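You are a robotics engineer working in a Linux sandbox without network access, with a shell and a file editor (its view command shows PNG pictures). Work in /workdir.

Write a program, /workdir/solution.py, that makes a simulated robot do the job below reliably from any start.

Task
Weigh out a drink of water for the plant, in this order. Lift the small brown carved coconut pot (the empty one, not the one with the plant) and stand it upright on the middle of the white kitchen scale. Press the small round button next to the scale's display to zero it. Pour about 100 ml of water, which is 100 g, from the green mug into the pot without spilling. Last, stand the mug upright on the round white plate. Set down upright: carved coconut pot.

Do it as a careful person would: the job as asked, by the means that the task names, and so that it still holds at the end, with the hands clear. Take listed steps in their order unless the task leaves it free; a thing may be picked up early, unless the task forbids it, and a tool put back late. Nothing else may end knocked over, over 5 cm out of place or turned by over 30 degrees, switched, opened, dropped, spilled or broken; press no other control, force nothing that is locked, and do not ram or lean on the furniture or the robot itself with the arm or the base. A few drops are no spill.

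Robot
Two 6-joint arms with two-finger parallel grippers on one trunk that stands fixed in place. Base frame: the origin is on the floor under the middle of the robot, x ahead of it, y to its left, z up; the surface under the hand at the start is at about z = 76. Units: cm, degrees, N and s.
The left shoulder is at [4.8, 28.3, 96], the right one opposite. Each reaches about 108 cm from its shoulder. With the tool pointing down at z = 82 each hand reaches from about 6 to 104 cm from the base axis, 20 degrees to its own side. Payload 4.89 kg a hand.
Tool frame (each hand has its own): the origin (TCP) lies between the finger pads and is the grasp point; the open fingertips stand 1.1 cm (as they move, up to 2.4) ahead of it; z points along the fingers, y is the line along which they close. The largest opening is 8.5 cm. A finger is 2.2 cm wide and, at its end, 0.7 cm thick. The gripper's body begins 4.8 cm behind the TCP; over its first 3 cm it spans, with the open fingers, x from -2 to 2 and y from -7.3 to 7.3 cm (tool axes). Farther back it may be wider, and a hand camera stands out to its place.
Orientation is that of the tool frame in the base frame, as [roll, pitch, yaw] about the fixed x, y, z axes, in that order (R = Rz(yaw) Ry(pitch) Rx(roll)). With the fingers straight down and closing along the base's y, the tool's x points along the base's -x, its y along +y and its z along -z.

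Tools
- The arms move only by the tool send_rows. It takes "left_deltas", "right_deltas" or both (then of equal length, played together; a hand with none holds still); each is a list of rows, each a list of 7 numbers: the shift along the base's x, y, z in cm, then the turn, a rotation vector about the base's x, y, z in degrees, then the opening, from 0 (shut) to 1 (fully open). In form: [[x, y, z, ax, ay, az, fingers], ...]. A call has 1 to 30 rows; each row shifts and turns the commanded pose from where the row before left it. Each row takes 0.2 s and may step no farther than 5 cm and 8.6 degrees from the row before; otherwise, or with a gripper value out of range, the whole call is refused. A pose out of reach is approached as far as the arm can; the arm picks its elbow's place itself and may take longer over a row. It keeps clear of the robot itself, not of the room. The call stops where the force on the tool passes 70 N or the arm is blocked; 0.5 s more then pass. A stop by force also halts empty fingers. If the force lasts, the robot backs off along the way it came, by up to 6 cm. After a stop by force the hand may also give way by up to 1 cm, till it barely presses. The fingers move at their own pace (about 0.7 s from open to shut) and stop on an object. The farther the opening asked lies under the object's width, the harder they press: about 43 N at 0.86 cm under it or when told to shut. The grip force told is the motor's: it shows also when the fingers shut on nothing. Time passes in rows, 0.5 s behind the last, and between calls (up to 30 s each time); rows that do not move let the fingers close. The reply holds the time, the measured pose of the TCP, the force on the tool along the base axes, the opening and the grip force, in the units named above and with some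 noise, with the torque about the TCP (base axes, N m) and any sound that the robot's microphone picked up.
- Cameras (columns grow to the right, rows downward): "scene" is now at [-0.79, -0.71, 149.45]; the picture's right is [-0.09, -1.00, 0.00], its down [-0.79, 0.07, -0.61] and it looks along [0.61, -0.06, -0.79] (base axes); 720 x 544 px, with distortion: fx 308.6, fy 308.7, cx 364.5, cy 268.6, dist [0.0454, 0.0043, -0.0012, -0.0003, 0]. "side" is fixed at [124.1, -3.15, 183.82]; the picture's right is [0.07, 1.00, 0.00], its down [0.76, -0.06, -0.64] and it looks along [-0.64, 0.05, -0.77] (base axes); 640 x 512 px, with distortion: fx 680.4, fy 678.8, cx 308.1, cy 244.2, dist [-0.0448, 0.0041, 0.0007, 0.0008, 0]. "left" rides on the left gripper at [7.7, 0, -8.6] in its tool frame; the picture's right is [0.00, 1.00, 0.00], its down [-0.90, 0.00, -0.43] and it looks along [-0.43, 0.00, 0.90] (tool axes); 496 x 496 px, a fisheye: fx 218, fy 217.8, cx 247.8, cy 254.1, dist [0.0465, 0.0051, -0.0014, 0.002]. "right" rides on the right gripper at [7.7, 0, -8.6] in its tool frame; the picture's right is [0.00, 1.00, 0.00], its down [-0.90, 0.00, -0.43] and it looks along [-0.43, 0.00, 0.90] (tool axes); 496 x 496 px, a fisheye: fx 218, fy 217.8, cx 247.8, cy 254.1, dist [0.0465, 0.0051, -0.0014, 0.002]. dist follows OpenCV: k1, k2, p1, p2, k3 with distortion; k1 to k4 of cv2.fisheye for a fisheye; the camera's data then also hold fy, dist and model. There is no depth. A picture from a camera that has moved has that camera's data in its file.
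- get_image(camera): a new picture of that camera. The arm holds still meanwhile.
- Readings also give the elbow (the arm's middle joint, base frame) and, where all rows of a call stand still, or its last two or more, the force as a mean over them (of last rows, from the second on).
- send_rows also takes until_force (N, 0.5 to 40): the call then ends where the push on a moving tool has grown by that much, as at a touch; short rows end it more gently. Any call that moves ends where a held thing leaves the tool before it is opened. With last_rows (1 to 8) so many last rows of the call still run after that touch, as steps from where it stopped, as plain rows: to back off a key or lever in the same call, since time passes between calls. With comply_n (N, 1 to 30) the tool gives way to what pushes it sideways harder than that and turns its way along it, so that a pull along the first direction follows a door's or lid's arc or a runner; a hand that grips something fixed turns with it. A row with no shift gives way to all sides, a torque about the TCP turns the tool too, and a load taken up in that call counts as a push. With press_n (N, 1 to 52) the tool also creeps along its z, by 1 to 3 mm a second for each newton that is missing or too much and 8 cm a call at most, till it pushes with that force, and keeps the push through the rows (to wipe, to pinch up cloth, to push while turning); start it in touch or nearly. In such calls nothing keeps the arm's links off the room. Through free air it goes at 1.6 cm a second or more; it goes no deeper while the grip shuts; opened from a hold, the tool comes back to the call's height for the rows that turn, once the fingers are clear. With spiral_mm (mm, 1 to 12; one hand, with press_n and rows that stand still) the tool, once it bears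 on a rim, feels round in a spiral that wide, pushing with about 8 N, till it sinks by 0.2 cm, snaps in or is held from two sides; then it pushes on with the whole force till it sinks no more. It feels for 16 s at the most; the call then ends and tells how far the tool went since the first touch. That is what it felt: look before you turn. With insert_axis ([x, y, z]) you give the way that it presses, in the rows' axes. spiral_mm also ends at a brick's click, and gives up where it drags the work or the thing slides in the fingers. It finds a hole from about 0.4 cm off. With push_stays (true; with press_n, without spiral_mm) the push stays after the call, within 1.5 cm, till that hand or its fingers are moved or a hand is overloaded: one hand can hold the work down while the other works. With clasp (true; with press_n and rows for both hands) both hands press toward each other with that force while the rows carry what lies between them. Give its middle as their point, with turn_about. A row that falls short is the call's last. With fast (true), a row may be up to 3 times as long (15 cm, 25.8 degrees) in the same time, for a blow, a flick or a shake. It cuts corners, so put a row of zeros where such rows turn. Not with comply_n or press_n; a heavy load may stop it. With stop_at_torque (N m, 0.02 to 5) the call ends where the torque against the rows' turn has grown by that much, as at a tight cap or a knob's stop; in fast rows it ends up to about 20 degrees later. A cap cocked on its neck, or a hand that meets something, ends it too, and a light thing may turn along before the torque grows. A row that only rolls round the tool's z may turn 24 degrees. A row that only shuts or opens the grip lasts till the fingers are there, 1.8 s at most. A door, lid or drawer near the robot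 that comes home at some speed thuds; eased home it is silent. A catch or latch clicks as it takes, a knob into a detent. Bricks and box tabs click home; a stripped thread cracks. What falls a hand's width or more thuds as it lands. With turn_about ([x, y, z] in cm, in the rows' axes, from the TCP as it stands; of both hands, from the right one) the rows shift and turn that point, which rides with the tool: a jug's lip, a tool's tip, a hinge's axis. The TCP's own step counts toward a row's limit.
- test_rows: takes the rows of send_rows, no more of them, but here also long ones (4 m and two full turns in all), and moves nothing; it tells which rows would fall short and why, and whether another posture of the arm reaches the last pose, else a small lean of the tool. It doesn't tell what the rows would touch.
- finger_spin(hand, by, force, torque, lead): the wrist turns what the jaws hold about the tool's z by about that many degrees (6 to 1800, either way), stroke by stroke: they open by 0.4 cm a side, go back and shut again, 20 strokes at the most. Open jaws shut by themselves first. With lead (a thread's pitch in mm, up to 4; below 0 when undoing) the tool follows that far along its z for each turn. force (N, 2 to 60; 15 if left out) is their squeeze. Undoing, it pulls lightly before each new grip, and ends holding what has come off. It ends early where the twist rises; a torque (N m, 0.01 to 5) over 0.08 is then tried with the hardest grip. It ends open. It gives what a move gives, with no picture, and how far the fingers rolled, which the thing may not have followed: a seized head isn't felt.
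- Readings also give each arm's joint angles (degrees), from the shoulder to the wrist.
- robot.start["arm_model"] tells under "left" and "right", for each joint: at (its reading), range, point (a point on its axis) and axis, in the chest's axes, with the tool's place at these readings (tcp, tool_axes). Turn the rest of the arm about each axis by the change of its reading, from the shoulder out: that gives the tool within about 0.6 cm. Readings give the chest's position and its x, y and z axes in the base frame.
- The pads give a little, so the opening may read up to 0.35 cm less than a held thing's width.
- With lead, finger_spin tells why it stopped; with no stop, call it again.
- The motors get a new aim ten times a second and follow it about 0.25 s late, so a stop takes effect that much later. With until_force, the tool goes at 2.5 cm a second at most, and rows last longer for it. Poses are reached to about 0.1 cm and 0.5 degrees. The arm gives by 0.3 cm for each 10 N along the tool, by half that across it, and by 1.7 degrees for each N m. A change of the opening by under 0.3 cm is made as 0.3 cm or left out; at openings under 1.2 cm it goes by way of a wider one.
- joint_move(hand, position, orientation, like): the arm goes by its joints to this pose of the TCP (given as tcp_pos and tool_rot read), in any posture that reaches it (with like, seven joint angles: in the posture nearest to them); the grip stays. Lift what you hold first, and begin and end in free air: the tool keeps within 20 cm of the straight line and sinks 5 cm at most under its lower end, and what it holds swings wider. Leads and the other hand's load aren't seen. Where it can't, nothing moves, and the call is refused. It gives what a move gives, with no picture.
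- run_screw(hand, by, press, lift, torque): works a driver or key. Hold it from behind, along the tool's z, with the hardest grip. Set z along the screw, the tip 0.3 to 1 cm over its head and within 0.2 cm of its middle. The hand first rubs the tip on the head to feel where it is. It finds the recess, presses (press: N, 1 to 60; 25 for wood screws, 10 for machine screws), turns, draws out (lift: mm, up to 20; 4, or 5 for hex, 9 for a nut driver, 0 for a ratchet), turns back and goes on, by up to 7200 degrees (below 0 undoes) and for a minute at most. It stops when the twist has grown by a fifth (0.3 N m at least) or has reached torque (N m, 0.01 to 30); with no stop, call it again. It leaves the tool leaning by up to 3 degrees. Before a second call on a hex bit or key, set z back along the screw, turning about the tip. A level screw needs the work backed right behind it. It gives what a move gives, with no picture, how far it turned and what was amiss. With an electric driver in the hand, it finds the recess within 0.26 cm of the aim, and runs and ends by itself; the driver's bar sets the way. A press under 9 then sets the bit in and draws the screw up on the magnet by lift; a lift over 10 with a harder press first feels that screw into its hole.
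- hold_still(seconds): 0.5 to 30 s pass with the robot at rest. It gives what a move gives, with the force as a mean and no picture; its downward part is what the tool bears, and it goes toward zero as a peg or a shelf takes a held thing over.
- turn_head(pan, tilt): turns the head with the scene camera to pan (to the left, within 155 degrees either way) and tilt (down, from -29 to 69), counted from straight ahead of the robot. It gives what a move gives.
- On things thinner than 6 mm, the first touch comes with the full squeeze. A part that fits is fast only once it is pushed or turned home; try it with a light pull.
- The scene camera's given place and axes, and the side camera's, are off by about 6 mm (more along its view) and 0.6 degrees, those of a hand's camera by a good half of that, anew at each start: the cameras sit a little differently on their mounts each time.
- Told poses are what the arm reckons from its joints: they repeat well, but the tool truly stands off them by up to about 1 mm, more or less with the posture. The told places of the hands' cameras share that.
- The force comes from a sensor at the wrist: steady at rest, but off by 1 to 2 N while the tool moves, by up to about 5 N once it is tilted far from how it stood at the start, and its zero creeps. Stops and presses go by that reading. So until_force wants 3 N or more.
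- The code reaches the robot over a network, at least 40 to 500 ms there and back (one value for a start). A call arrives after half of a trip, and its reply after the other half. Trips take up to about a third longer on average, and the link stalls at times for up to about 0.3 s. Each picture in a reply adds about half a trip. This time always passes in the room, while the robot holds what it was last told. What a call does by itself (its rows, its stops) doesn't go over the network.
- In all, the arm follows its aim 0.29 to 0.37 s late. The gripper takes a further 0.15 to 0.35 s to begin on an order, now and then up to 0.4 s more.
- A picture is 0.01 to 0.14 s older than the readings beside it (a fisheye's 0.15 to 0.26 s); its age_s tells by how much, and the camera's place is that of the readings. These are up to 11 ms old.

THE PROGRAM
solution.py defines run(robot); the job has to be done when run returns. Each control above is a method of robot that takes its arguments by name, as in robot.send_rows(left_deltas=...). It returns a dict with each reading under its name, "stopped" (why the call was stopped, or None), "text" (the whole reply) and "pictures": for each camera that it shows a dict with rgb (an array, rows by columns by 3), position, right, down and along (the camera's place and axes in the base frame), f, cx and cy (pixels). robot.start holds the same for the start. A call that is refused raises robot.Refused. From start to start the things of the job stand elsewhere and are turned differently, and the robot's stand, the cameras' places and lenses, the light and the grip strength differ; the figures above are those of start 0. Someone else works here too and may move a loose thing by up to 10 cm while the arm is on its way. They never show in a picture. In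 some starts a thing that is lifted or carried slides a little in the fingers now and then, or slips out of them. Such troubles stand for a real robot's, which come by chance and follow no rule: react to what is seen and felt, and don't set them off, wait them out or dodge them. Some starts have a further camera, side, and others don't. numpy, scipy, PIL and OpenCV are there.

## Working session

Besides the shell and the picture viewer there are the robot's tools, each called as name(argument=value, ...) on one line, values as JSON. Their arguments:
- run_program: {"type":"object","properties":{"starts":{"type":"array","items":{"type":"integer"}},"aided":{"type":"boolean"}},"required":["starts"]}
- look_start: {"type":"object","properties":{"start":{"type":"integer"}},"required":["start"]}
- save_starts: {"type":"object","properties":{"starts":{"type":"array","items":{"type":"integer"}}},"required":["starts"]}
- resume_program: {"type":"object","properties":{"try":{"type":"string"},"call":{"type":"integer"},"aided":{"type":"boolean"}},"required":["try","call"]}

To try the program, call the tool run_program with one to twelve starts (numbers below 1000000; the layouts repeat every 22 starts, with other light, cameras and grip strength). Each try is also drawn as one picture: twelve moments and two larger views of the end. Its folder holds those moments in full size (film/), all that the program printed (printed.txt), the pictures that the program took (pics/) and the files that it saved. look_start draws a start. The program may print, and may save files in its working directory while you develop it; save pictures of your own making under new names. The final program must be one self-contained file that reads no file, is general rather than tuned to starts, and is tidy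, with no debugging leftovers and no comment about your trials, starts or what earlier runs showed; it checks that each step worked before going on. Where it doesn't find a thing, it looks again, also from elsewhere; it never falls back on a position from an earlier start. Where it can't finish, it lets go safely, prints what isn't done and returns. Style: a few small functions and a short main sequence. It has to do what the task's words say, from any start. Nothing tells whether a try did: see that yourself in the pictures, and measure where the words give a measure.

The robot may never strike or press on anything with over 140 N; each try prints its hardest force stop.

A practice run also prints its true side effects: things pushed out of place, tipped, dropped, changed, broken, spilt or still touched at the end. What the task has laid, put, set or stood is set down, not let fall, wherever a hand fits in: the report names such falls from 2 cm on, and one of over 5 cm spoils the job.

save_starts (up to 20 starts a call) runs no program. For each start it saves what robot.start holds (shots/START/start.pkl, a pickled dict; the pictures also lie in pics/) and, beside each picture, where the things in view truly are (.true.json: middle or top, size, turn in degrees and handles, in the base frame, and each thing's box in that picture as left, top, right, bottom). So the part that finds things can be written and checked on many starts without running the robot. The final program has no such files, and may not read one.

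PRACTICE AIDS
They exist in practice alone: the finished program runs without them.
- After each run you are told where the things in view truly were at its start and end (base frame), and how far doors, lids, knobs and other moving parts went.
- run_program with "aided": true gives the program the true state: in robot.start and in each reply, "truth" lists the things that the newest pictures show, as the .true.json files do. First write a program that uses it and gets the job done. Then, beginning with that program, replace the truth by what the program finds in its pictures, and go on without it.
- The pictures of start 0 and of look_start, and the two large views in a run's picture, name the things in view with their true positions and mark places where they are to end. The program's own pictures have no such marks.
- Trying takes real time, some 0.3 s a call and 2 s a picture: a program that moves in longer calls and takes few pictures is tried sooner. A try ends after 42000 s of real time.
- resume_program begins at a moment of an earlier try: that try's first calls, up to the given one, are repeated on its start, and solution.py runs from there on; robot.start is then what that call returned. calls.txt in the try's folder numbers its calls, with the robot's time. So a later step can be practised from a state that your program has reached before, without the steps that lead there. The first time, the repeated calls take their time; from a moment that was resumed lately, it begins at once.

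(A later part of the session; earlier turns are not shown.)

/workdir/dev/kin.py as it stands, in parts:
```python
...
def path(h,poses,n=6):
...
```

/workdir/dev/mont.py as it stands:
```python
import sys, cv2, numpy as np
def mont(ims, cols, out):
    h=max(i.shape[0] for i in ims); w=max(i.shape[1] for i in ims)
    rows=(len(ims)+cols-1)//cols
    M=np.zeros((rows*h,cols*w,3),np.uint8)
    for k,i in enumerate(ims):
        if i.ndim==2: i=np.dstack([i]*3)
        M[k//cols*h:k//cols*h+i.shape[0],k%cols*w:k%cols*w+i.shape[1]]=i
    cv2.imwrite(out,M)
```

run_program(starts=[134,135,136,137,138,139,140,141,142,143,144,145])

```text
start 134: the program ran to its end; ended at 300 s after 198 calls; force stops 0; side effects: none; picture: runs/029_start134/film.png
truly, at the start (base frame, cm): carved coconut bowl middle [58.8, 20.2, 82.3], turned 180.0 degrees; kitchen scale pan top [61.8, -5.0, 77.8], turned -90.0 degrees; kitchen scale tare button middle [51.4, -10.5, 77.9], slid to -0.0 (shut 0.0, open 0.2); mug middle [33.2, 11.4, 80.3], turned 4.0 degrees; dessert plate middle [41.6, -25.7, 77.0], turned -180.0 degrees; jade plant middle [56.0, 32.5, 85.4], turned 180.0 degrees; kitchen scale middle [60.0, -5.0, 76.9], turned -90.0 degrees; glass table mat middle [65.0, 27.3, 76.2], turned 180.0 degrees; lighter middle [68.6, 28.5, 76.9], turned -138.0 degrees
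truly, at the end (base frame, cm): carved coconut bowl middle [61.8, -4.7, 83.7], turned -174.0 degrees; kitchen scale pan top [61.8, -5.0, 77.8], turned -90.0 degrees; kitchen scale tare button middle [51.4, -10.5, 77.9], slid to -0.0 (shut 0.0, open 0.2); mug middle [42.4, -26.9, 81.1], turned -56.0 degrees; dessert plate middle [41.6, -25.7, 77.0], turned -180.0 degrees; jade plant middle [56.0, 32.5, 85.4], turned 180.0 degrees
truly, parts that move: kitchen scale tare button slides from 0 (shut) to 2 (open) mm: -0 at the start, -0 to 1.3 on the way, -0 at the end
Done: the pot holds 102 g of water.

start 135: the program ran to its end; ended at 304 s after 199 calls; force stops 0; side effects: none; picture: runs/029_start135/film.png
truly, at the start (base frame, cm): carved coconut bowl middle [63.8, 15.2, 82.3], turned 180.0 degrees; kitchen scale pan top [66.8, -10.0, 77.8], turned -90.0 degrees; kitchen scale tare button middle [56.4, -15.5, 77.9], slid to -0.0 (shut 0.0, open 0.2); mug middle [42.5, -10.7, 80.3], turned -165.0 degrees; dessert plate middle [36.4, -32.1, 77.0], turned 178.0 degrees; jade plant middle [61.0, 27.5, 85.4], turned 180.0 degrees; glass table mat middle [70.0, 22.3, 76.2], turned 180.0 degrees; kitchen scale middle [65.0, -10.0, 76.9], turned -90.0 degrees; lighter middle [73.6, 23.5, 76.9], turned -138.0 degrees
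truly, at the end (base frame, cm): carved coconut bowl middle [67.0, -10.1, 83.7], turned -167.0 degrees; kitchen scale pan top [66.8, -10.0, 77.8], turned -90.0 degrees; kitchen scale tare button middle [56.4, -15.5, 77.9], slid to -0.0 (shut 0.0, open 0.2); mug middle [37.7, -32.7, 81.1], turned -23.0 degrees; dessert plate middle [36.4, -32.1, 77.0], turned 178.0 degrees; jade plant middle [61.0, 27.5, 85.4], turned 180.0 degrees
truly, parts that move: kitchen scale tare button slides from 0 (shut) to 2 (open) mm: -0 at the start, -0 to 1.3 on the way, -0 at the end
Done: the pot holds 100 g of water.

start 136: the program ran to its end; ended at 419 s after 268 calls; force stops 0; side effects: none; picture: runs/029_start136/film.png
truly, at the start (base frame, cm): carved coconut bowl middle [58.8, 20.2, 82.3], turned 180.0 degrees; kitchen scale pan top [61.8, -5.0, 77.8], turned -90.0 degrees; kitchen scale tare button middle [51.4, -10.5, 77.9], slid to -0.0 (shut 0.0, open 0.2); mug middle [30.0, 8.8, 80.3], turned -46.0 degrees; dessert plate middle [35.4, -34.0, 77.0], turned -88.0 degrees; jade plant middle [56.0, 32.5, 85.4], turned 180.0 degrees; lighter middle [68.6, 28.5, 76.9], turned -138.0 degrees; glass table mat middle [65.0, 27.3, 76.2], turned 180.0 degrees
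truly, at the end (base frame, cm): carved coconut bowl middle [62.0, -5.1, 83.7], turned -168.0 degrees; kitchen scale pan top [61.8, -5.0, 77.8], turned -90.0 degrees; kitchen scale tare button middle [51.4, -10.5, 77.9], slid to -0.0 (shut 0.0, open 0.2); mug middle [35.3, -35.4, 81.1], turned -97.0 degrees; dessert plate middle [35.4, -34.0, 77.0], turned -88.0 degrees; jade plant middle [56.0, 32.5, 85.4], turned 180.0 degrees
truly, parts that move: kitchen scale tare button slides from 0 (shut) to 2 (open) mm: -0 at the start, -0 to 1.2 on the way, -0 at the end
Done: the pot holds 99 g of water.

start 137: the program ran to its end; ended at 1240 s after 723 calls; force stops 0; side effects: none; picture: runs/029_start137/film.png
truly, at the start (base frame, cm): carved coconut bowl middle [63.8, 10.2, 82.3], turned 180.0 degrees; kitchen scale pan top [66.8, -15.0, 77.8], turned -90.0 degrees; kitchen scale tare button middle [56.4, -20.5, 77.9], slid to -0.0 (shut 0.0, open 0.2); mug middle [40.6, 1.4, 80.3], turned -50.0 degrees; dessert plate middle [35.0, -26.7, 77.0], turned 35.0 degrees; jade plant middle [61.0, 22.5, 85.4], turned 180.0 degrees
truly, at the end (base frame, cm): carved coconut bowl middle [67.0, -15.0, 83.7], turned -152.0 degrees; kitchen scale pan top [66.8, -15.0, 77.8], turned -90.0 degrees; kitchen scale tare button middle [56.4, -20.5, 77.9], slid to -0.0 (shut 0.0, open 0.2); mug middle [35.0, -28.2, 81.1], turned -97.0 degrees; dessert plate middle [35.0, -26.7, 77.0], turned 35.0 degrees; jade plant middle [61.0, 22.5, 85.4], turned 180.0 degrees
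truly, parts that move: kitchen scale tare button slides from 0 (shut) to 2 (open) mm: -0 at the start, -0 to 1.2 on the way, -0 at the end
Done: the pot holds 100 g of water.

start 138: the program ran to its end; ended at 391 s after 199 calls; force stops 0; side effects: none; picture: runs/029_start138/film.png
truly, at the start (base frame, cm): carved coconut bowl middle [63.8, 10.2, 82.3], turned 180.0 degrees; kitchen scale pan top [66.8, -15.0, 77.8], turned -90.0 degrees; kitchen scale tare button middle [56.4, -20.5, 77.9], slid to -0.0 (shut 0.0, open 0.2); mug middle [40.4, -16.9, 80.3], turned 26.0 degrees; dessert plate middle [47.8, -37.6, 77.0], turned -73.0 degrees; jade plant middle [61.0, 22.5, 85.4], turned 180.0 degrees; kitchen scale middle [65.0, -15.0, 76.9], turned -90.0 degrees
truly, at the end (base frame, cm): carved coconut bowl middle [66.8, -15.0, 83.7], turned -168.0 degrees; kitchen scale pan top [66.8, -15.0, 77.8], turned -90.0 degrees; kitchen scale tare button middle [56.4, -20.5, 77.9], slid to -0.0 (shut 0.0, open 0.2); mug middle [49.0, -38.5, 81.1], turned -33.0 degrees; dessert plate middle [47.8, -37.6, 77.0], turned -73.0 degrees; jade plant middle [61.0, 22.5, 85.4], turned 180.0 degrees
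truly, parts that move: kitchen scale tare button slides from 0 (shut) to 2 (open) mm: -0 at the start, -0 to 1.5 on the way, -0 at the end
Done: the pot holds 100 g of water.

start 139: the program ran to its end; ended at 322 s after 223 calls; force stops 0; side effects: none; picture: runs/029_start139/film.png
truly, at the start (base frame, cm): carved coconut bowl middle [63.8, 15.2, 82.3], turned 180.0 degrees; kitchen scale pan top [66.8, -10.0, 77.8], turned -90.0 degrees; kitchen scale tare button middle [56.4, -15.5, 77.9], slid to -0.0 (shut 0.0, open 0.2); mug middle [31.1, 3.0, 80.3], turned -166.0 degrees; dessert plate middle [39.8, -20.8, 77.0], turned 54.0 degrees; jade plant middle [61.0, 27.5, 85.4], turned 180.0 degrees; glass table mat middle [70.0, 22.3, 76.2], turned 180.0 degrees; lighter middle [73.6, 23.5, 76.9], turned -138.0 degrees; kitchen scale middle [65.0, -10.0, 76.9], turned -90.0 degrees
truly, at the end (base frame, cm): carved coconut bowl middle [67.3, -10.5, 83.7], turned -151.0 degrees; kitchen scale pan top [66.8, -10.0, 77.8], turned -90.0 degrees; kitchen scale tare button middle [56.4, -15.5, 77.9], slid to -0.0 (shut 0.0, open 0.2); mug middle [41.1, -21.4, 81.1], turned -24.0 degrees; dessert plate middle [39.8, -20.8, 77.0], turned 54.0 degrees; jade plant middle [61.0, 27.5, 85.4], turned 180.0 degrees
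truly, parts that move: kitchen scale tare button slides from 0 (shut) to 2 (open) mm: -0 at the start, -0 to 1.3 on the way, -0 at the end
Done: the pot holds 100 g of water.

start 140: the program ran to its end; ended at 561 s after 363 calls; force stops 0; side effects: none; picture: runs/029_start140/film.png
truly, at the start (base frame, cm): carved coconut bowl middle [63.8, 15.2, 82.3], turned 180.0 degrees; kitchen scale pan top [66.8, -10.0, 77.8], turned -90.0 degrees; kitchen scale tare button middle [56.4, -15.5, 77.9], slid to -0.0 (shut 0.0, open 0.2); mug middle [44.3, 2.5, 80.3], turned 172.0 degrees; dessert plate middle [50.4, -38.8, 77.0], turned 14.0 degrees; jade plant middle [61.0, 27.5, 85.4], turned 180.0 degrees
truly, at the end (base frame, cm): carved coconut bowl middle [67.2, -9.4, 83.7], turned -165.0 degrees; kitchen scale pan top [66.8, -10.0, 77.8], turned -90.0 degrees; kitchen scale tare button middle [56.4, -15.5, 77.9], slid to -0.0 (shut 0.0, open 0.2); mug middle [51.8, -39.3, 81.1], turned -22.0 degrees; dessert plate middle [50.4, -38.8, 77.0], turned 14.0 degrees; jade plant middle [61.0, 27.5, 85.4], turned 180.0 degrees
truly, parts that move: kitchen scale tare button slides from 0 (shut) to 2 (open) mm: -0 at the start, -0 to 1.2 on the way, -0 at the end
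Done: the pot holds 99 g of water.

start 141: the program ran to its end; ended at 290 s after 199 calls; force stops 0; side effects: none; picture: runs/029_start141/film.png
truly, at the start (base frame, cm): carved coconut bowl middle [63.8, 20.2, 82.3], turned 180.0 degrees; kitchen scale pan top [66.8, -5.0, 77.8], turned -90.0 degrees; kitchen scale tare button middle [56.4, -10.5, 77.9], slid to -0.0 (shut 0.0, open 0.2); mug middle [42.8, 8.6, 80.3], turned -10.0 degrees; dessert plate middle [53.7, -24.8, 77.0], turned -177.0 degrees; jade plant middle [61.0, 32.5, 85.4], turned 180.0 degrees; glass table mat middle [70.0, 27.3, 76.2], turned 180.0 degrees; lighter middle [73.6, 28.5, 76.9], turned -138.0 degrees
truly, at the end (base frame, cm): carved coconut bowl middle [66.7, -4.9, 83.7], turned -176.0 degrees; kitchen scale pan top [66.8, -5.0, 77.8], turned -90.0 degrees; kitchen scale tare button middle [56.4, -10.5, 77.9], slid to -0.0 (shut 0.0, open 0.2); mug middle [54.3, -26.1, 81.1], turned -67.0 degrees; dessert plate middle [53.7, -24.8, 77.0], turned -177.0 degrees; jade plant middle [61.0, 32.5, 85.4], turned 180.0 degrees
truly, parts that move: kitchen scale tare button slides from 0 (shut) to 2 (open) mm: -0 at the start, -0 to 1 on the way, -0 at the end
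Done: the pot holds 100 g of water.

start 142: the program ran to its end; ended at 308 s after 198 calls; force stops 0; side effects: none; picture: runs/029_start142/film.png
truly, at the start (base frame, cm): carved coconut bowl middle [63.8, 15.2, 82.3], turned 180.0 degrees; kitchen scale pan top [66.8, -10.0, 77.8], turned -90.0 degrees; kitchen scale tare button middle [56.4, -15.5, 77.9], slid to -0.0 (shut 0.0, open 0.2); mug middle [46.2, 4.2, 80.3], turned 95.0 degrees; dessert plate middle [54.3, -37.1, 77.0], turned -58.0 degrees; jade plant middle [61.0, 27.5, 85.4], turned 180.0 degrees; kitchen scale middle [65.0, -10.0, 76.9], turned -90.0 degrees; glass table mat middle [70.0, 22.3, 76.2], turned 180.0 degrees
truly, at the end (base frame, cm): carved coconut bowl middle [66.8, -9.8, 83.7], turned -174.0 degrees; kitchen scale pan top [66.8, -10.0, 77.8], turned -90.0 degrees; kitchen scale tare button middle [56.4, -15.5, 77.9], slid to -0.0 (shut 0.0, open 0.2); mug middle [55.7, -37.7, 81.1], turned -24.0 degrees; dessert plate middle [54.3, -37.1, 77.0], turned -58.0 degrees; jade plant middle [61.0, 27.5, 85.4], turned 180.0 degrees
truly, parts that move: kitchen scale tare button slides from 0 (shut) to 2 (open) mm: -0 at the start, -0 to 1.1 on the way, -0 at the end
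Done: the pot holds 103 g of water.

start 143: the program ran to its end; ended at 311 s after 202 calls; force stops 0; side effects: none; picture: runs/029_start143/film.png
truly, at the start (base frame, cm): carved coconut bowl middle [63.8, 20.2, 82.3], turned 180.0 degrees; kitchen scale pan top [66.8, -5.0, 77.8], turned -90.0 degrees; kitchen scale tare button middle [56.4, -10.5, 77.9], slid to -0.0 (shut 0.0, open 0.2); mug middle [31.6, 9.7, 80.3], turned 93.0 degrees; dessert plate middle [38.0, -22.2, 77.0], turned 27.0 degrees; jade plant middle [61.0, 32.5, 85.4], turned 180.0 degrees
truly, at the end (base frame, cm): carved coconut bowl middle [67.0, -4.7, 83.7], turned -168.0 degrees; kitchen scale pan top [66.8, -5.0, 77.8], turned -90.0 degrees; kitchen scale tare button middle [56.4, -10.5, 77.9], slid to -0.0 (shut 0.0, open 0.2); mug middle [39.4, -22.7, 81.1], turned -21.0 degrees; dessert plate middle [38.0, -22.2, 77.0], turned 27.0 degrees; jade plant middle [61.0, 32.5, 85.4], turned 180.0 degrees
truly, parts that move: kitchen scale tare button slides from 0 (shut) to 2 (open) mm: -0 at the start, -0 to 1.5 on the way, -0 at the end
Done: the pot holds 103 g of water.

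start 144: the program ran to its end; ended at 321 s after 197 calls; force stops 0; side effects: none; picture: runs/029_start144/film.png
truly, at the start (base frame, cm): carved coconut bowl middle [63.8, 15.2, 82.3], turned 180.0 degrees; kitchen scale pan top [66.8, -10.0, 77.8], turned -90.0 degrees; kitchen scale tare button middle [56.4, -15.5, 77.9], slid to -0.0 (shut 0.0, open 0.2); mug middle [30.8, -3.6, 80.3], turned 177.0 degrees; dessert plate middle [54.0, -37.9, 77.0], turned 55.0 degrees; jade plant middle [61.0, 27.5, 85.4], turned 180.0 degrees
truly, at the end (base frame, cm): carved coconut bowl middle [66.9, -9.9, 83.7], turned -172.0 degrees; kitchen scale pan top [66.8, -10.0, 77.8], turned -90.0 degrees; kitchen scale tare button middle [56.4, -15.5, 77.9], slid to -0.0 (shut 0.0, open 0.2); mug middle [55.4, -38.6, 81.1], turned -24.0 degrees; dessert plate middle [54.0, -37.9, 77.0], turned 55.0 degrees; jade plant middle [61.0, 27.5, 85.4], turned 180.0 degrees
truly, parts that move: kitchen scale tare button slides from 0 (shut) to 2 (open) mm: -0 at the start, -0 to 1.1 on the way, -0 at the end
Done: the pot holds 99 g of water.

start 145: the program ran to its end; ended at 616 s after 361 calls; force stops 0; side effects: none; picture: runs/029_start145/film.png
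truly, at the start (base frame, cm): carved coconut bowl middle [63.8, 15.2, 82.3], turned 180.0 degrees; kitchen scale pan top [66.8, -10.0, 77.8], turned -90.0 degrees; kitchen scale tare button middle [56.4, -15.5, 77.9], slid to -0.0 (shut 0.0, open 0.2); mug middle [44.9, 0.0, 80.3], turned 44.0 degrees; dessert plate middle [39.0, -21.2, 77.0], turned -178.0 degrees; jade plant middle [61.0, 27.5, 85.4], turned 180.0 degrees
truly, at the end (base frame, cm): carved coconut bowl middle [66.9, -9.9, 83.7], turned -177.0 degrees; kitchen scale pan top [66.8, -10.0, 77.8], turned -90.0 degrees; kitchen scale tare button middle [56.4, -15.5, 77.9], slid to -0.0 (shut 0.0, open 0.2); mug middle [40.6, -21.4, 81.1], turned -24.0 degrees; dessert plate middle [39.2, -20.7, 77.0], turned 176.0 degrees; jade plant middle [61.0, 27.5, 85.4], turned 180.0 degrees
truly, parts that move: kitchen scale tare button slides from 0 (shut) to 2 (open) mm: -0 at the start, -0 to 1 on the way, -0 at the end
Done: the pot holds 93 g of water.
```

```bash
cd /workdir; cmp solution.py dev/core.py && echo same; ls runs/029_start137 runs/029_start137/film; ls runs/029_start137/pics | wc -l; ls runs/029_start137/pics | head; head -30 runs/029_start137/calls.txt | cut -c1-250
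```

```text
same
runs/029_start137:
calls.txt
film
film.png
pics
printed.txt
solution.py

runs/029_start137/film:
00_0s.png
01_69s.png
02_108s.png
03_213s.png
04_391s.png
05_489s.png
06_614s.png
07_775s.png
08_955s.png
09_1065s.png
10_1178s.png
11_1240s.png
356
000_left.json
000_left.png
000_right.json
000_right.png
000_scene.json
000_scene.png
000_side.json
000_side.png
003_scene.json
003_scene.png
1 2.7 s send_rows
2 4.1 s turn_head
3 4.2 s get_image
4 7.9 s send_rows
5 9.5 s send_rows
6 10.7 s hold_still
7 10.8 s get_image
8 14.4 s send_rows
9 15.5 s hold_still
10 15.7 s get_image
11 18.4 s send_rows
12 19.6 s hold_still
13 19.8 s get_image
14 23.7 s send_rows
15 24.9 s hold_still
16 25.0 s get_image
17 27.6 s send_rows
18 28.7 s hold_still
19 28.9 s get_image
20 30.4 s send_rows
21 32.2 s send_rows
22 33.9 s send_rows
23 36.9 s send_rows
24 38.0 s turn_head
25 38.2 s get_image
26 43.1 s send_rows
27 44.7 s send_rows
28 45.9 s hold_still
29 46.0 s get_image
30 49.5 s send_rows
```

View /workdir/runs/029_start137/film.png

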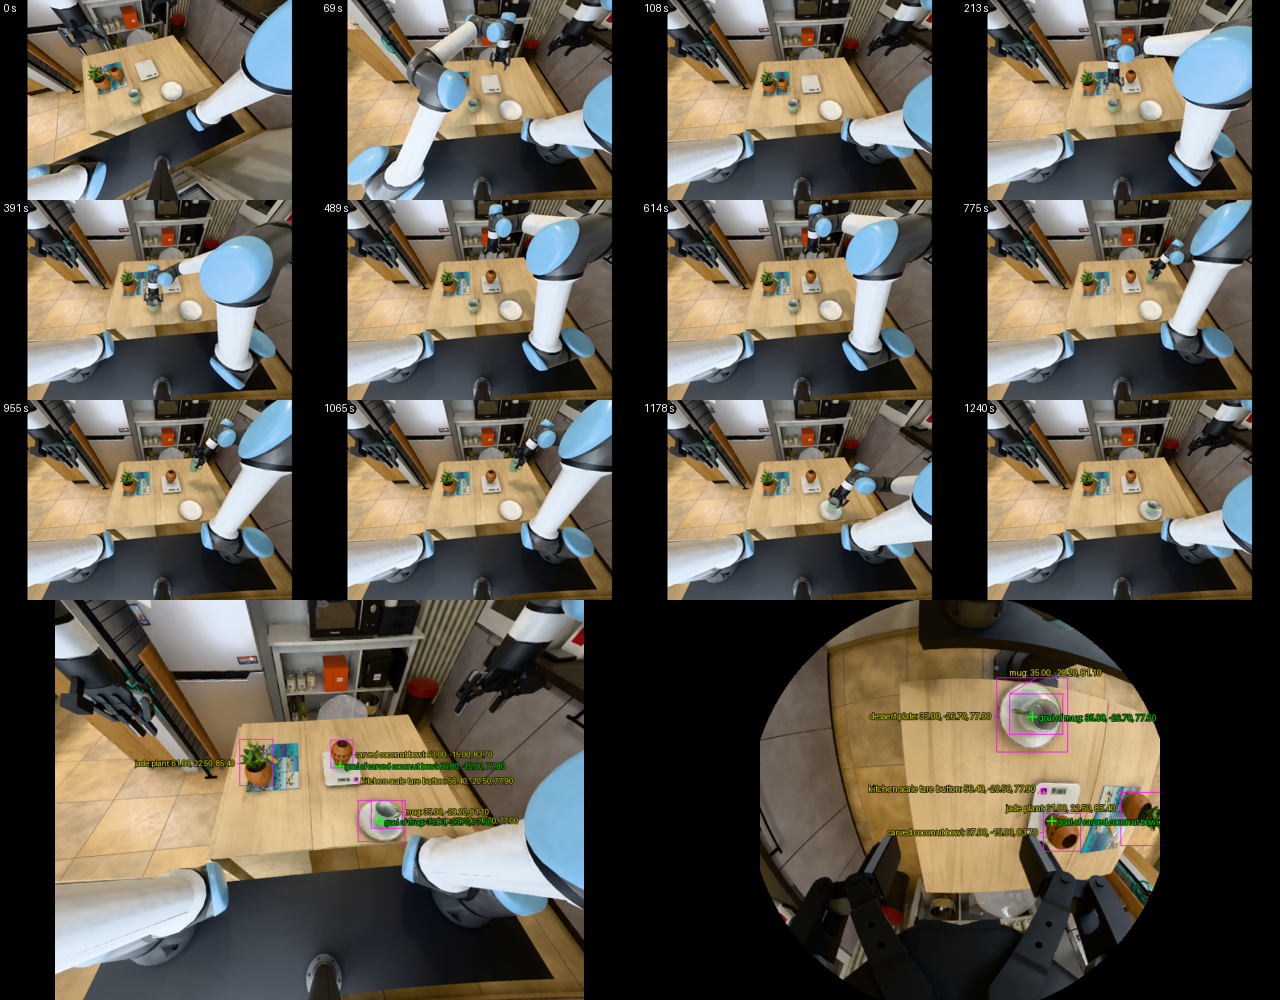

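View /workdir/runs/029_start145/film.png

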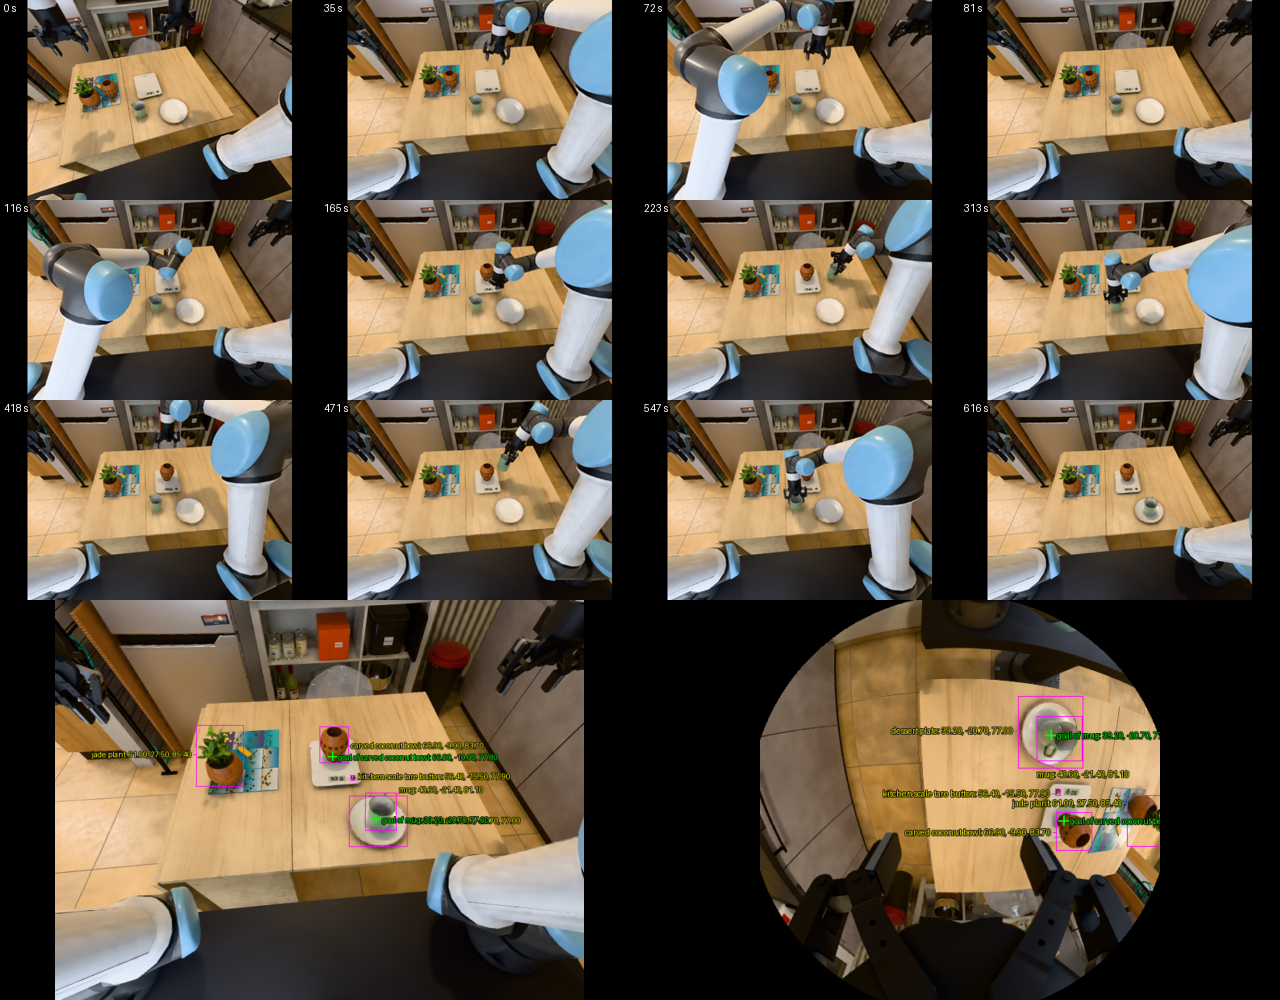

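```bash
cd /workdir; cat > /tmp/mm.py <<'E'
import sys,glob,cv2,numpy as np,os
sys.path.insert(0,'/workdir/dev')
from mont import mont
r,lo,hi,out=sys.argv[1],int(sys.argv[2]),int(sys.argv[3]),sys.argv[4]
cam=sys.argv[5] if len(sys.argv)>5 else 'right'
ims=[]
for f in sorted(glob.glob(f'/workdir/runs/{r}/pics/*_{cam}.png')):
    n=int(os.path.basename(f).split('_')[0])
    if lo<=n<=hi:
        im=cv2.imread(f)[100:440,78:418]; im=cv2.resize(im,(200,200),interpolation=cv2.INTER_AREA)
        cv2.putText(im,str(n),(4,20),0,0.7,(0,0,255),2); ims.append(im)
print(len(ims)); mont(ims,10,out)
E
python3 /tmp/mm.py 029_start137 110 430 /tmp/a137.png; python3 /tmp/mm.py 029_start137 431 730 /tmp/b137.png; python3 /tmp/mm.py 029_start145 110 400 /tmp/a145.png
```

```text
60
55
58
```

View /tmp/a137.png

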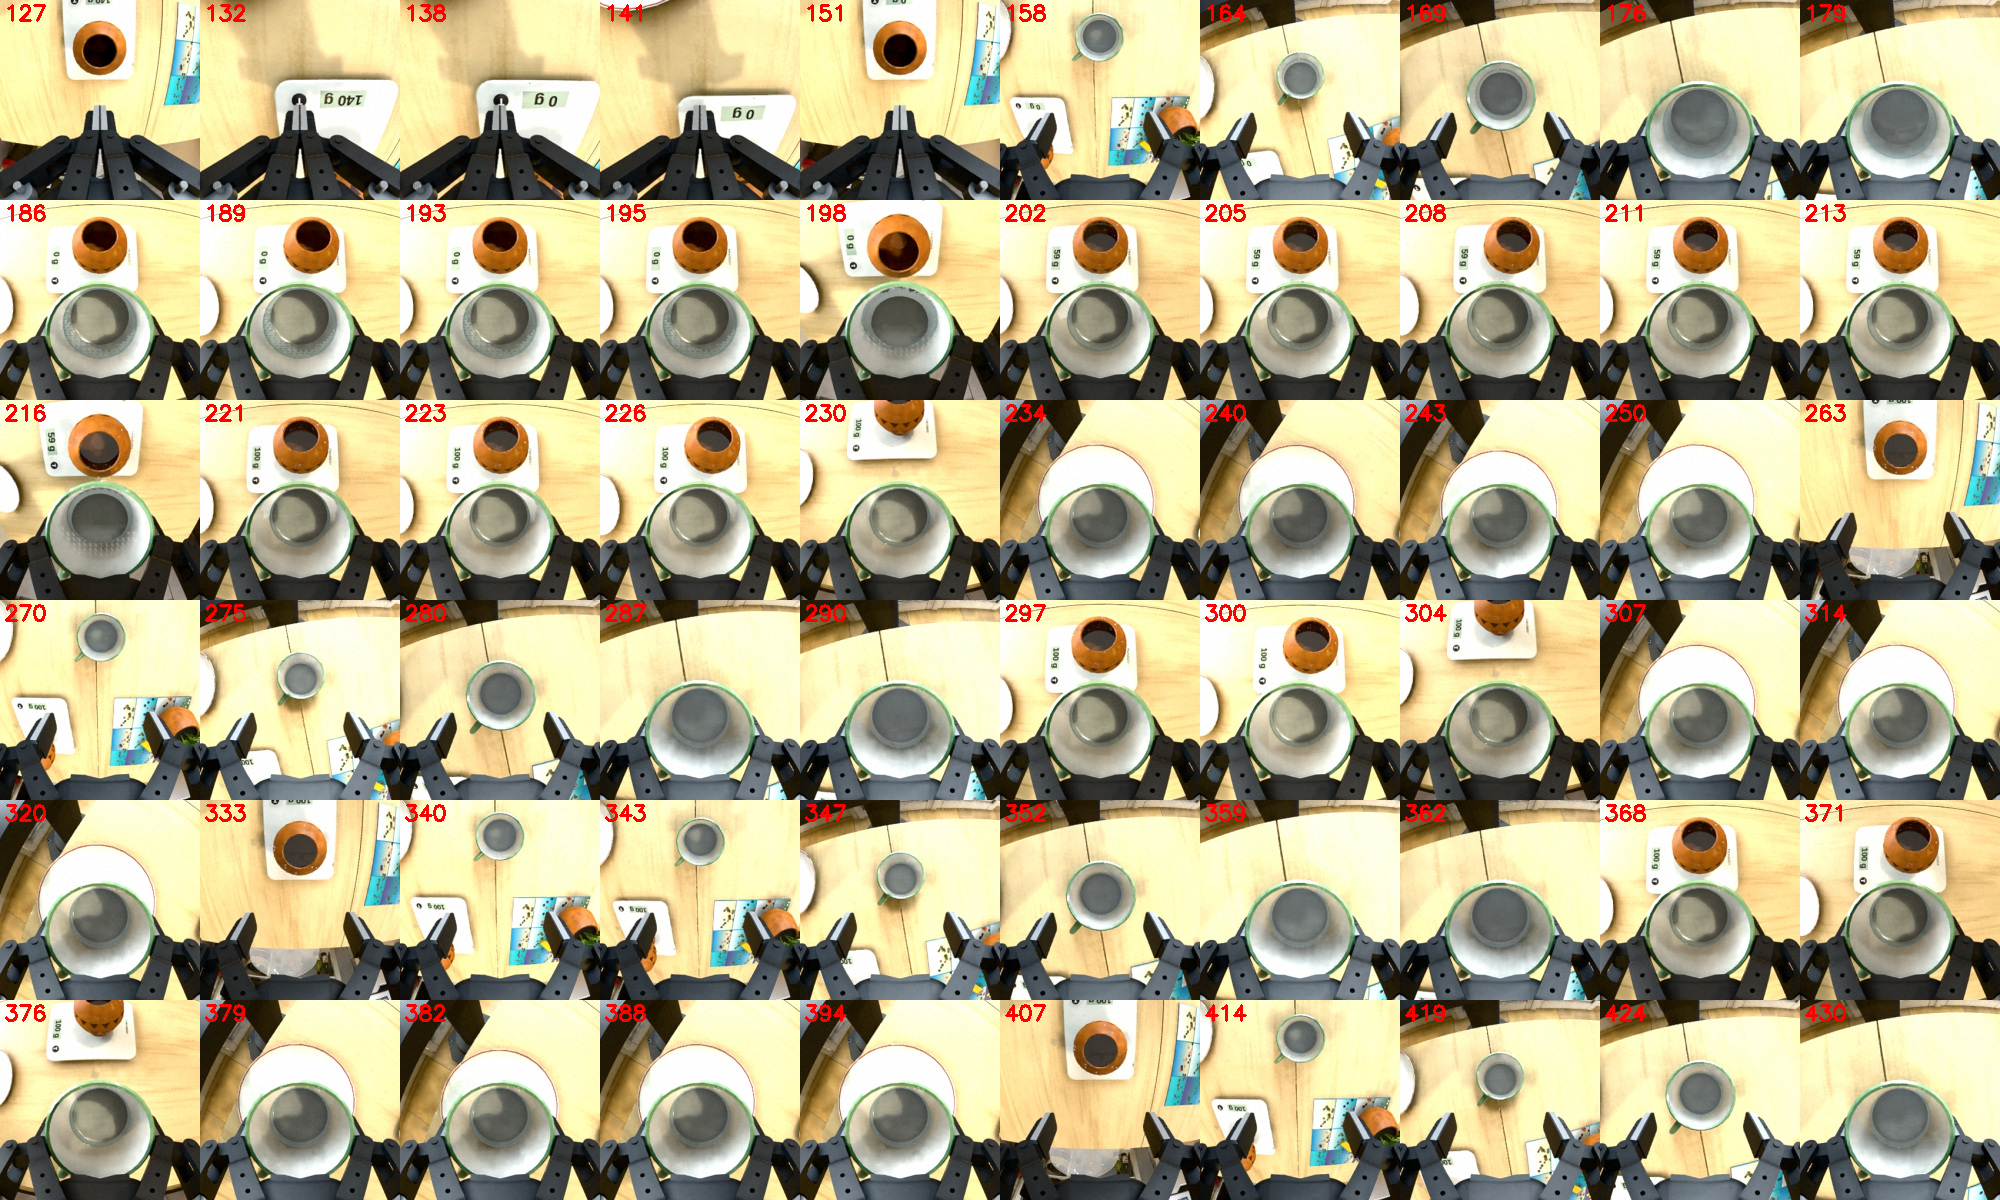

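View /tmp/b137.png

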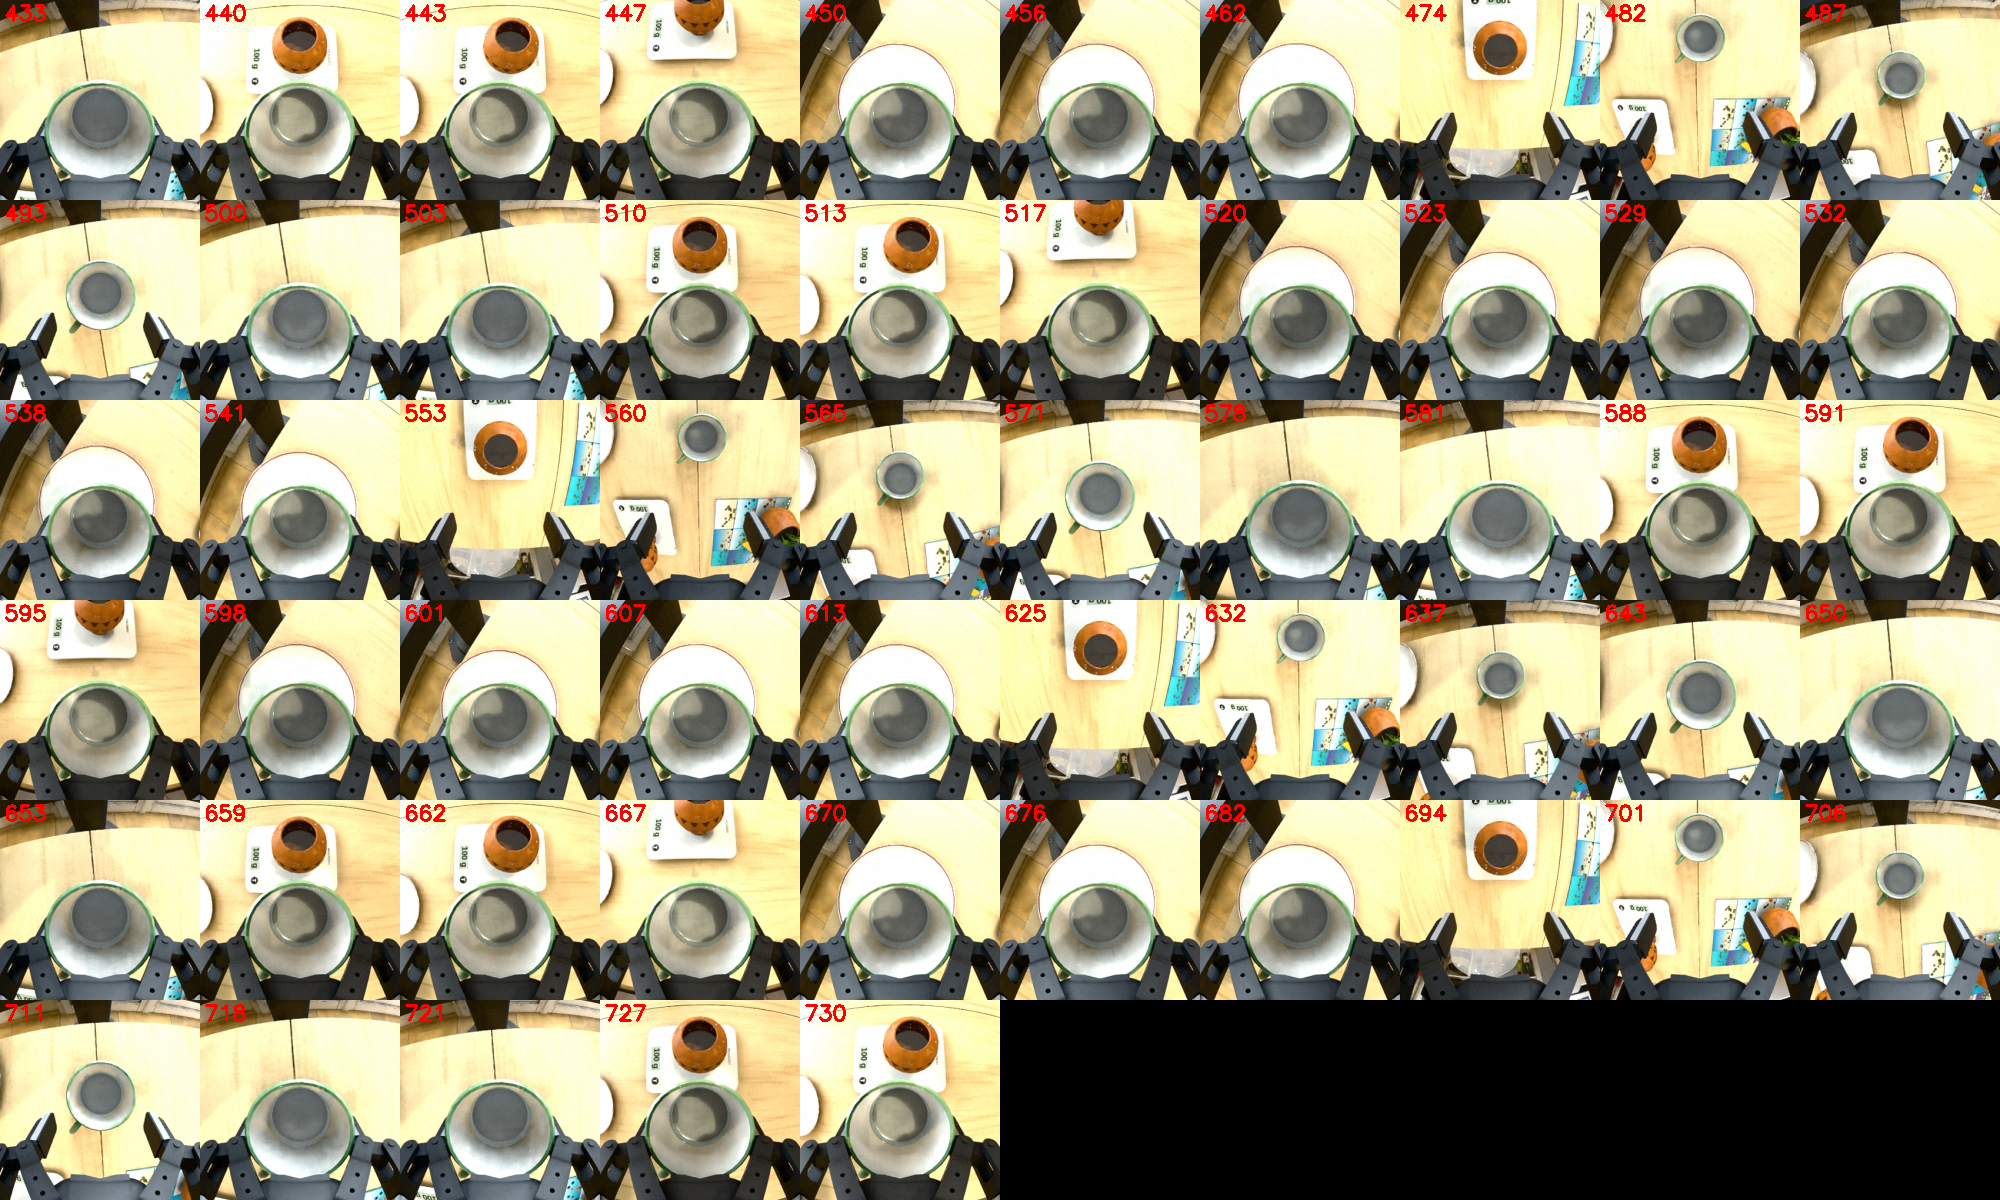

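View /tmp/a145.png

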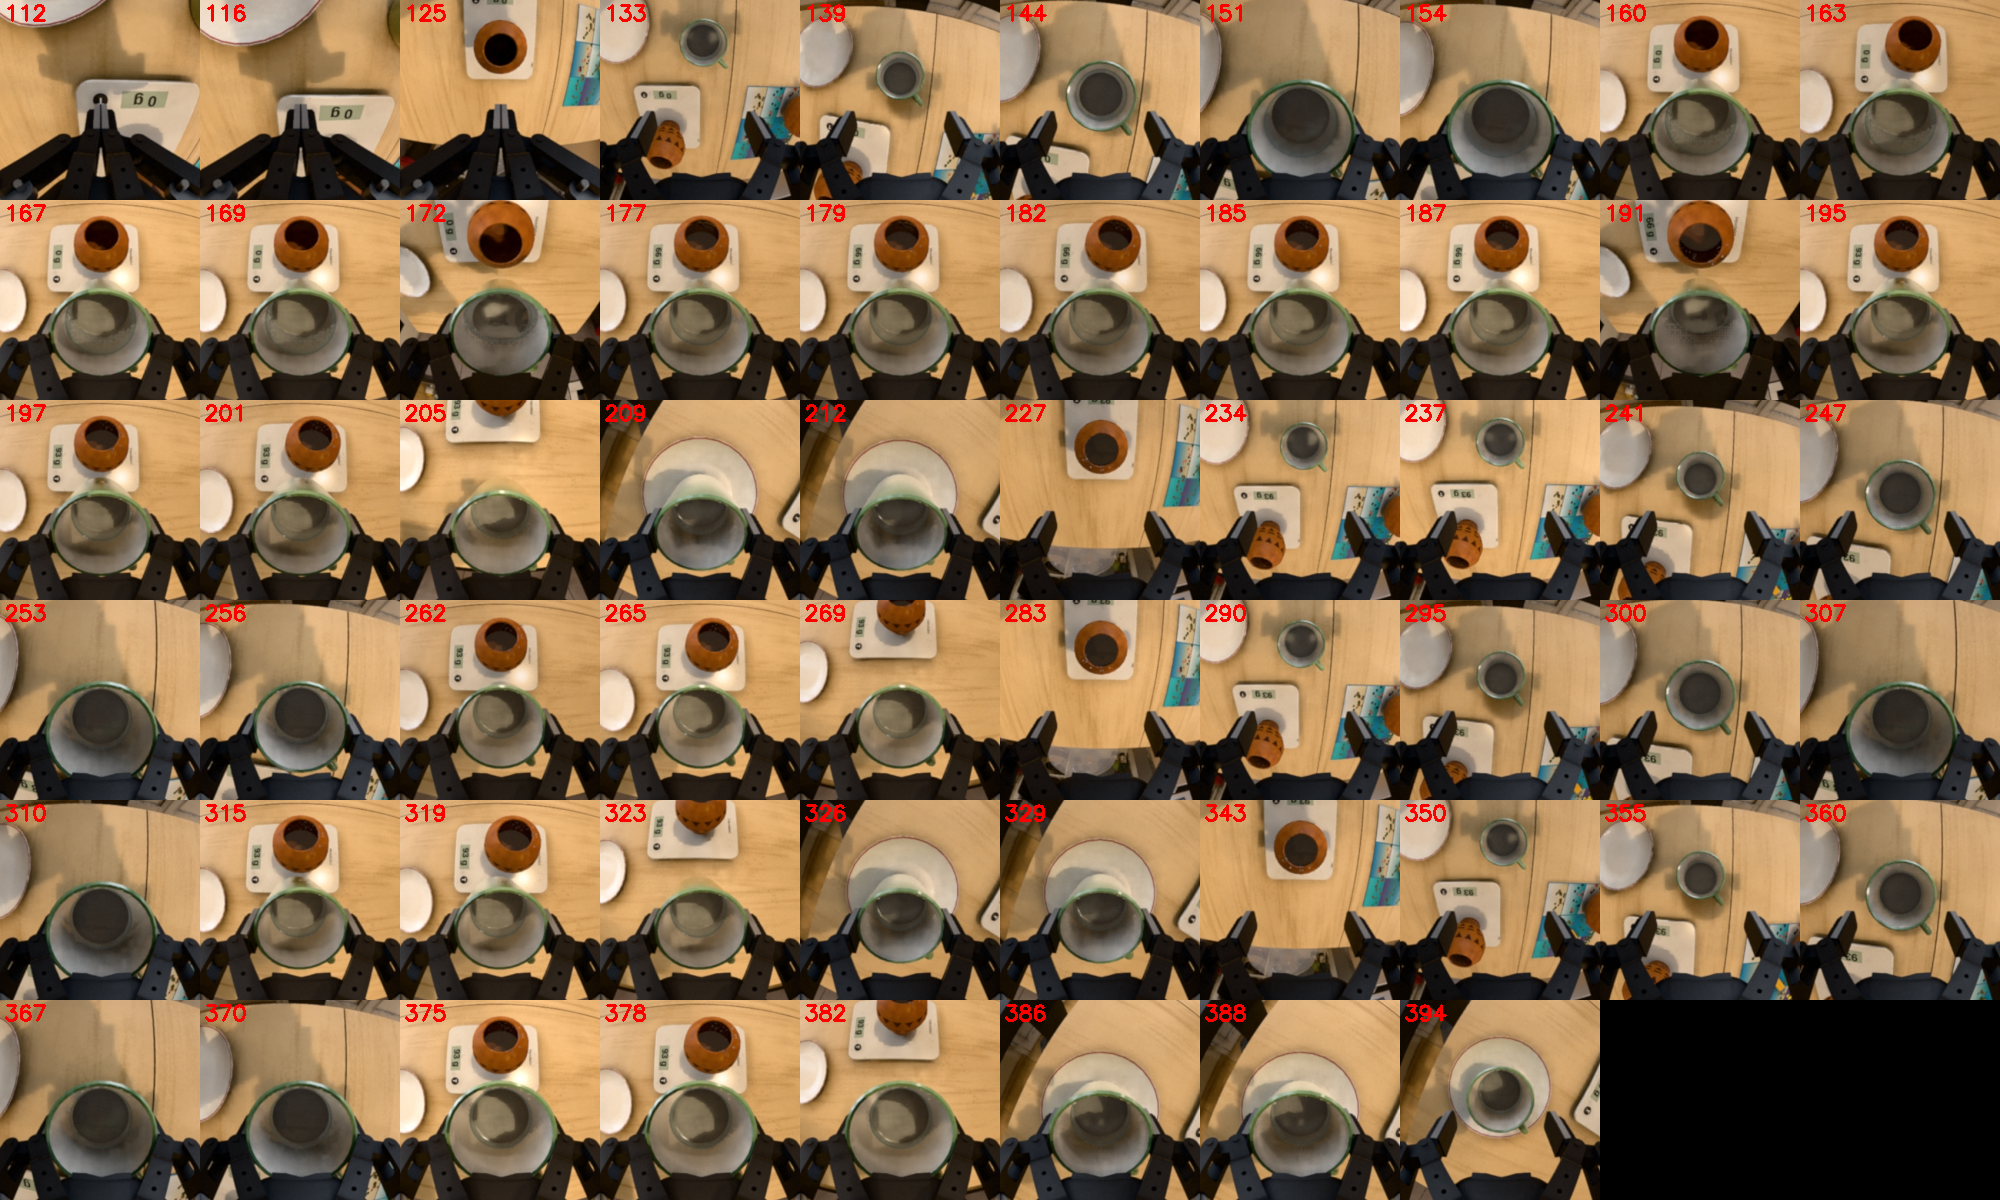

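```bash
cd /workdir; python3 /tmp/mm.py 029_start140 110 400 /tmp/a140.png; python3 /tmp/mm.py 029_start136 110 400 /tmp/a136.png; cat runs/029_start137/pics/234_right.json; echo; cat runs/029_start137/pics/003_scene.json
```

```text
59
42
{"position": [34.41, -24.61, 96.44], "right": [0.866, 0.5001, 0.0047], "down": [0.5001, -0.866, 0.0108], "along": [0.0095, -0.0071, -1.0], "f": 218.0, "cx": 247.8, "cy": 254.1, "fy": 217.8, "dist": [0.0465, 0.0051, -0.0014, 0.002], "model": "fisheye", "age_s": 0.232}
{"position": [-1.09, -0.67, 149.07], "right": [-0.0888, -0.9961, 0.0], "down": [-0.8165, 0.0728, -0.5727], "along": [0.5705, -0.0508, -0.8197], "f": 270.1, "cx": 364.5, "cy": 268.6, "fy": 270.2, "dist": [0.0454, 0.0043, -0.0012, -0.0003, 0], "model": "radial", "age_s": 0.092}
```

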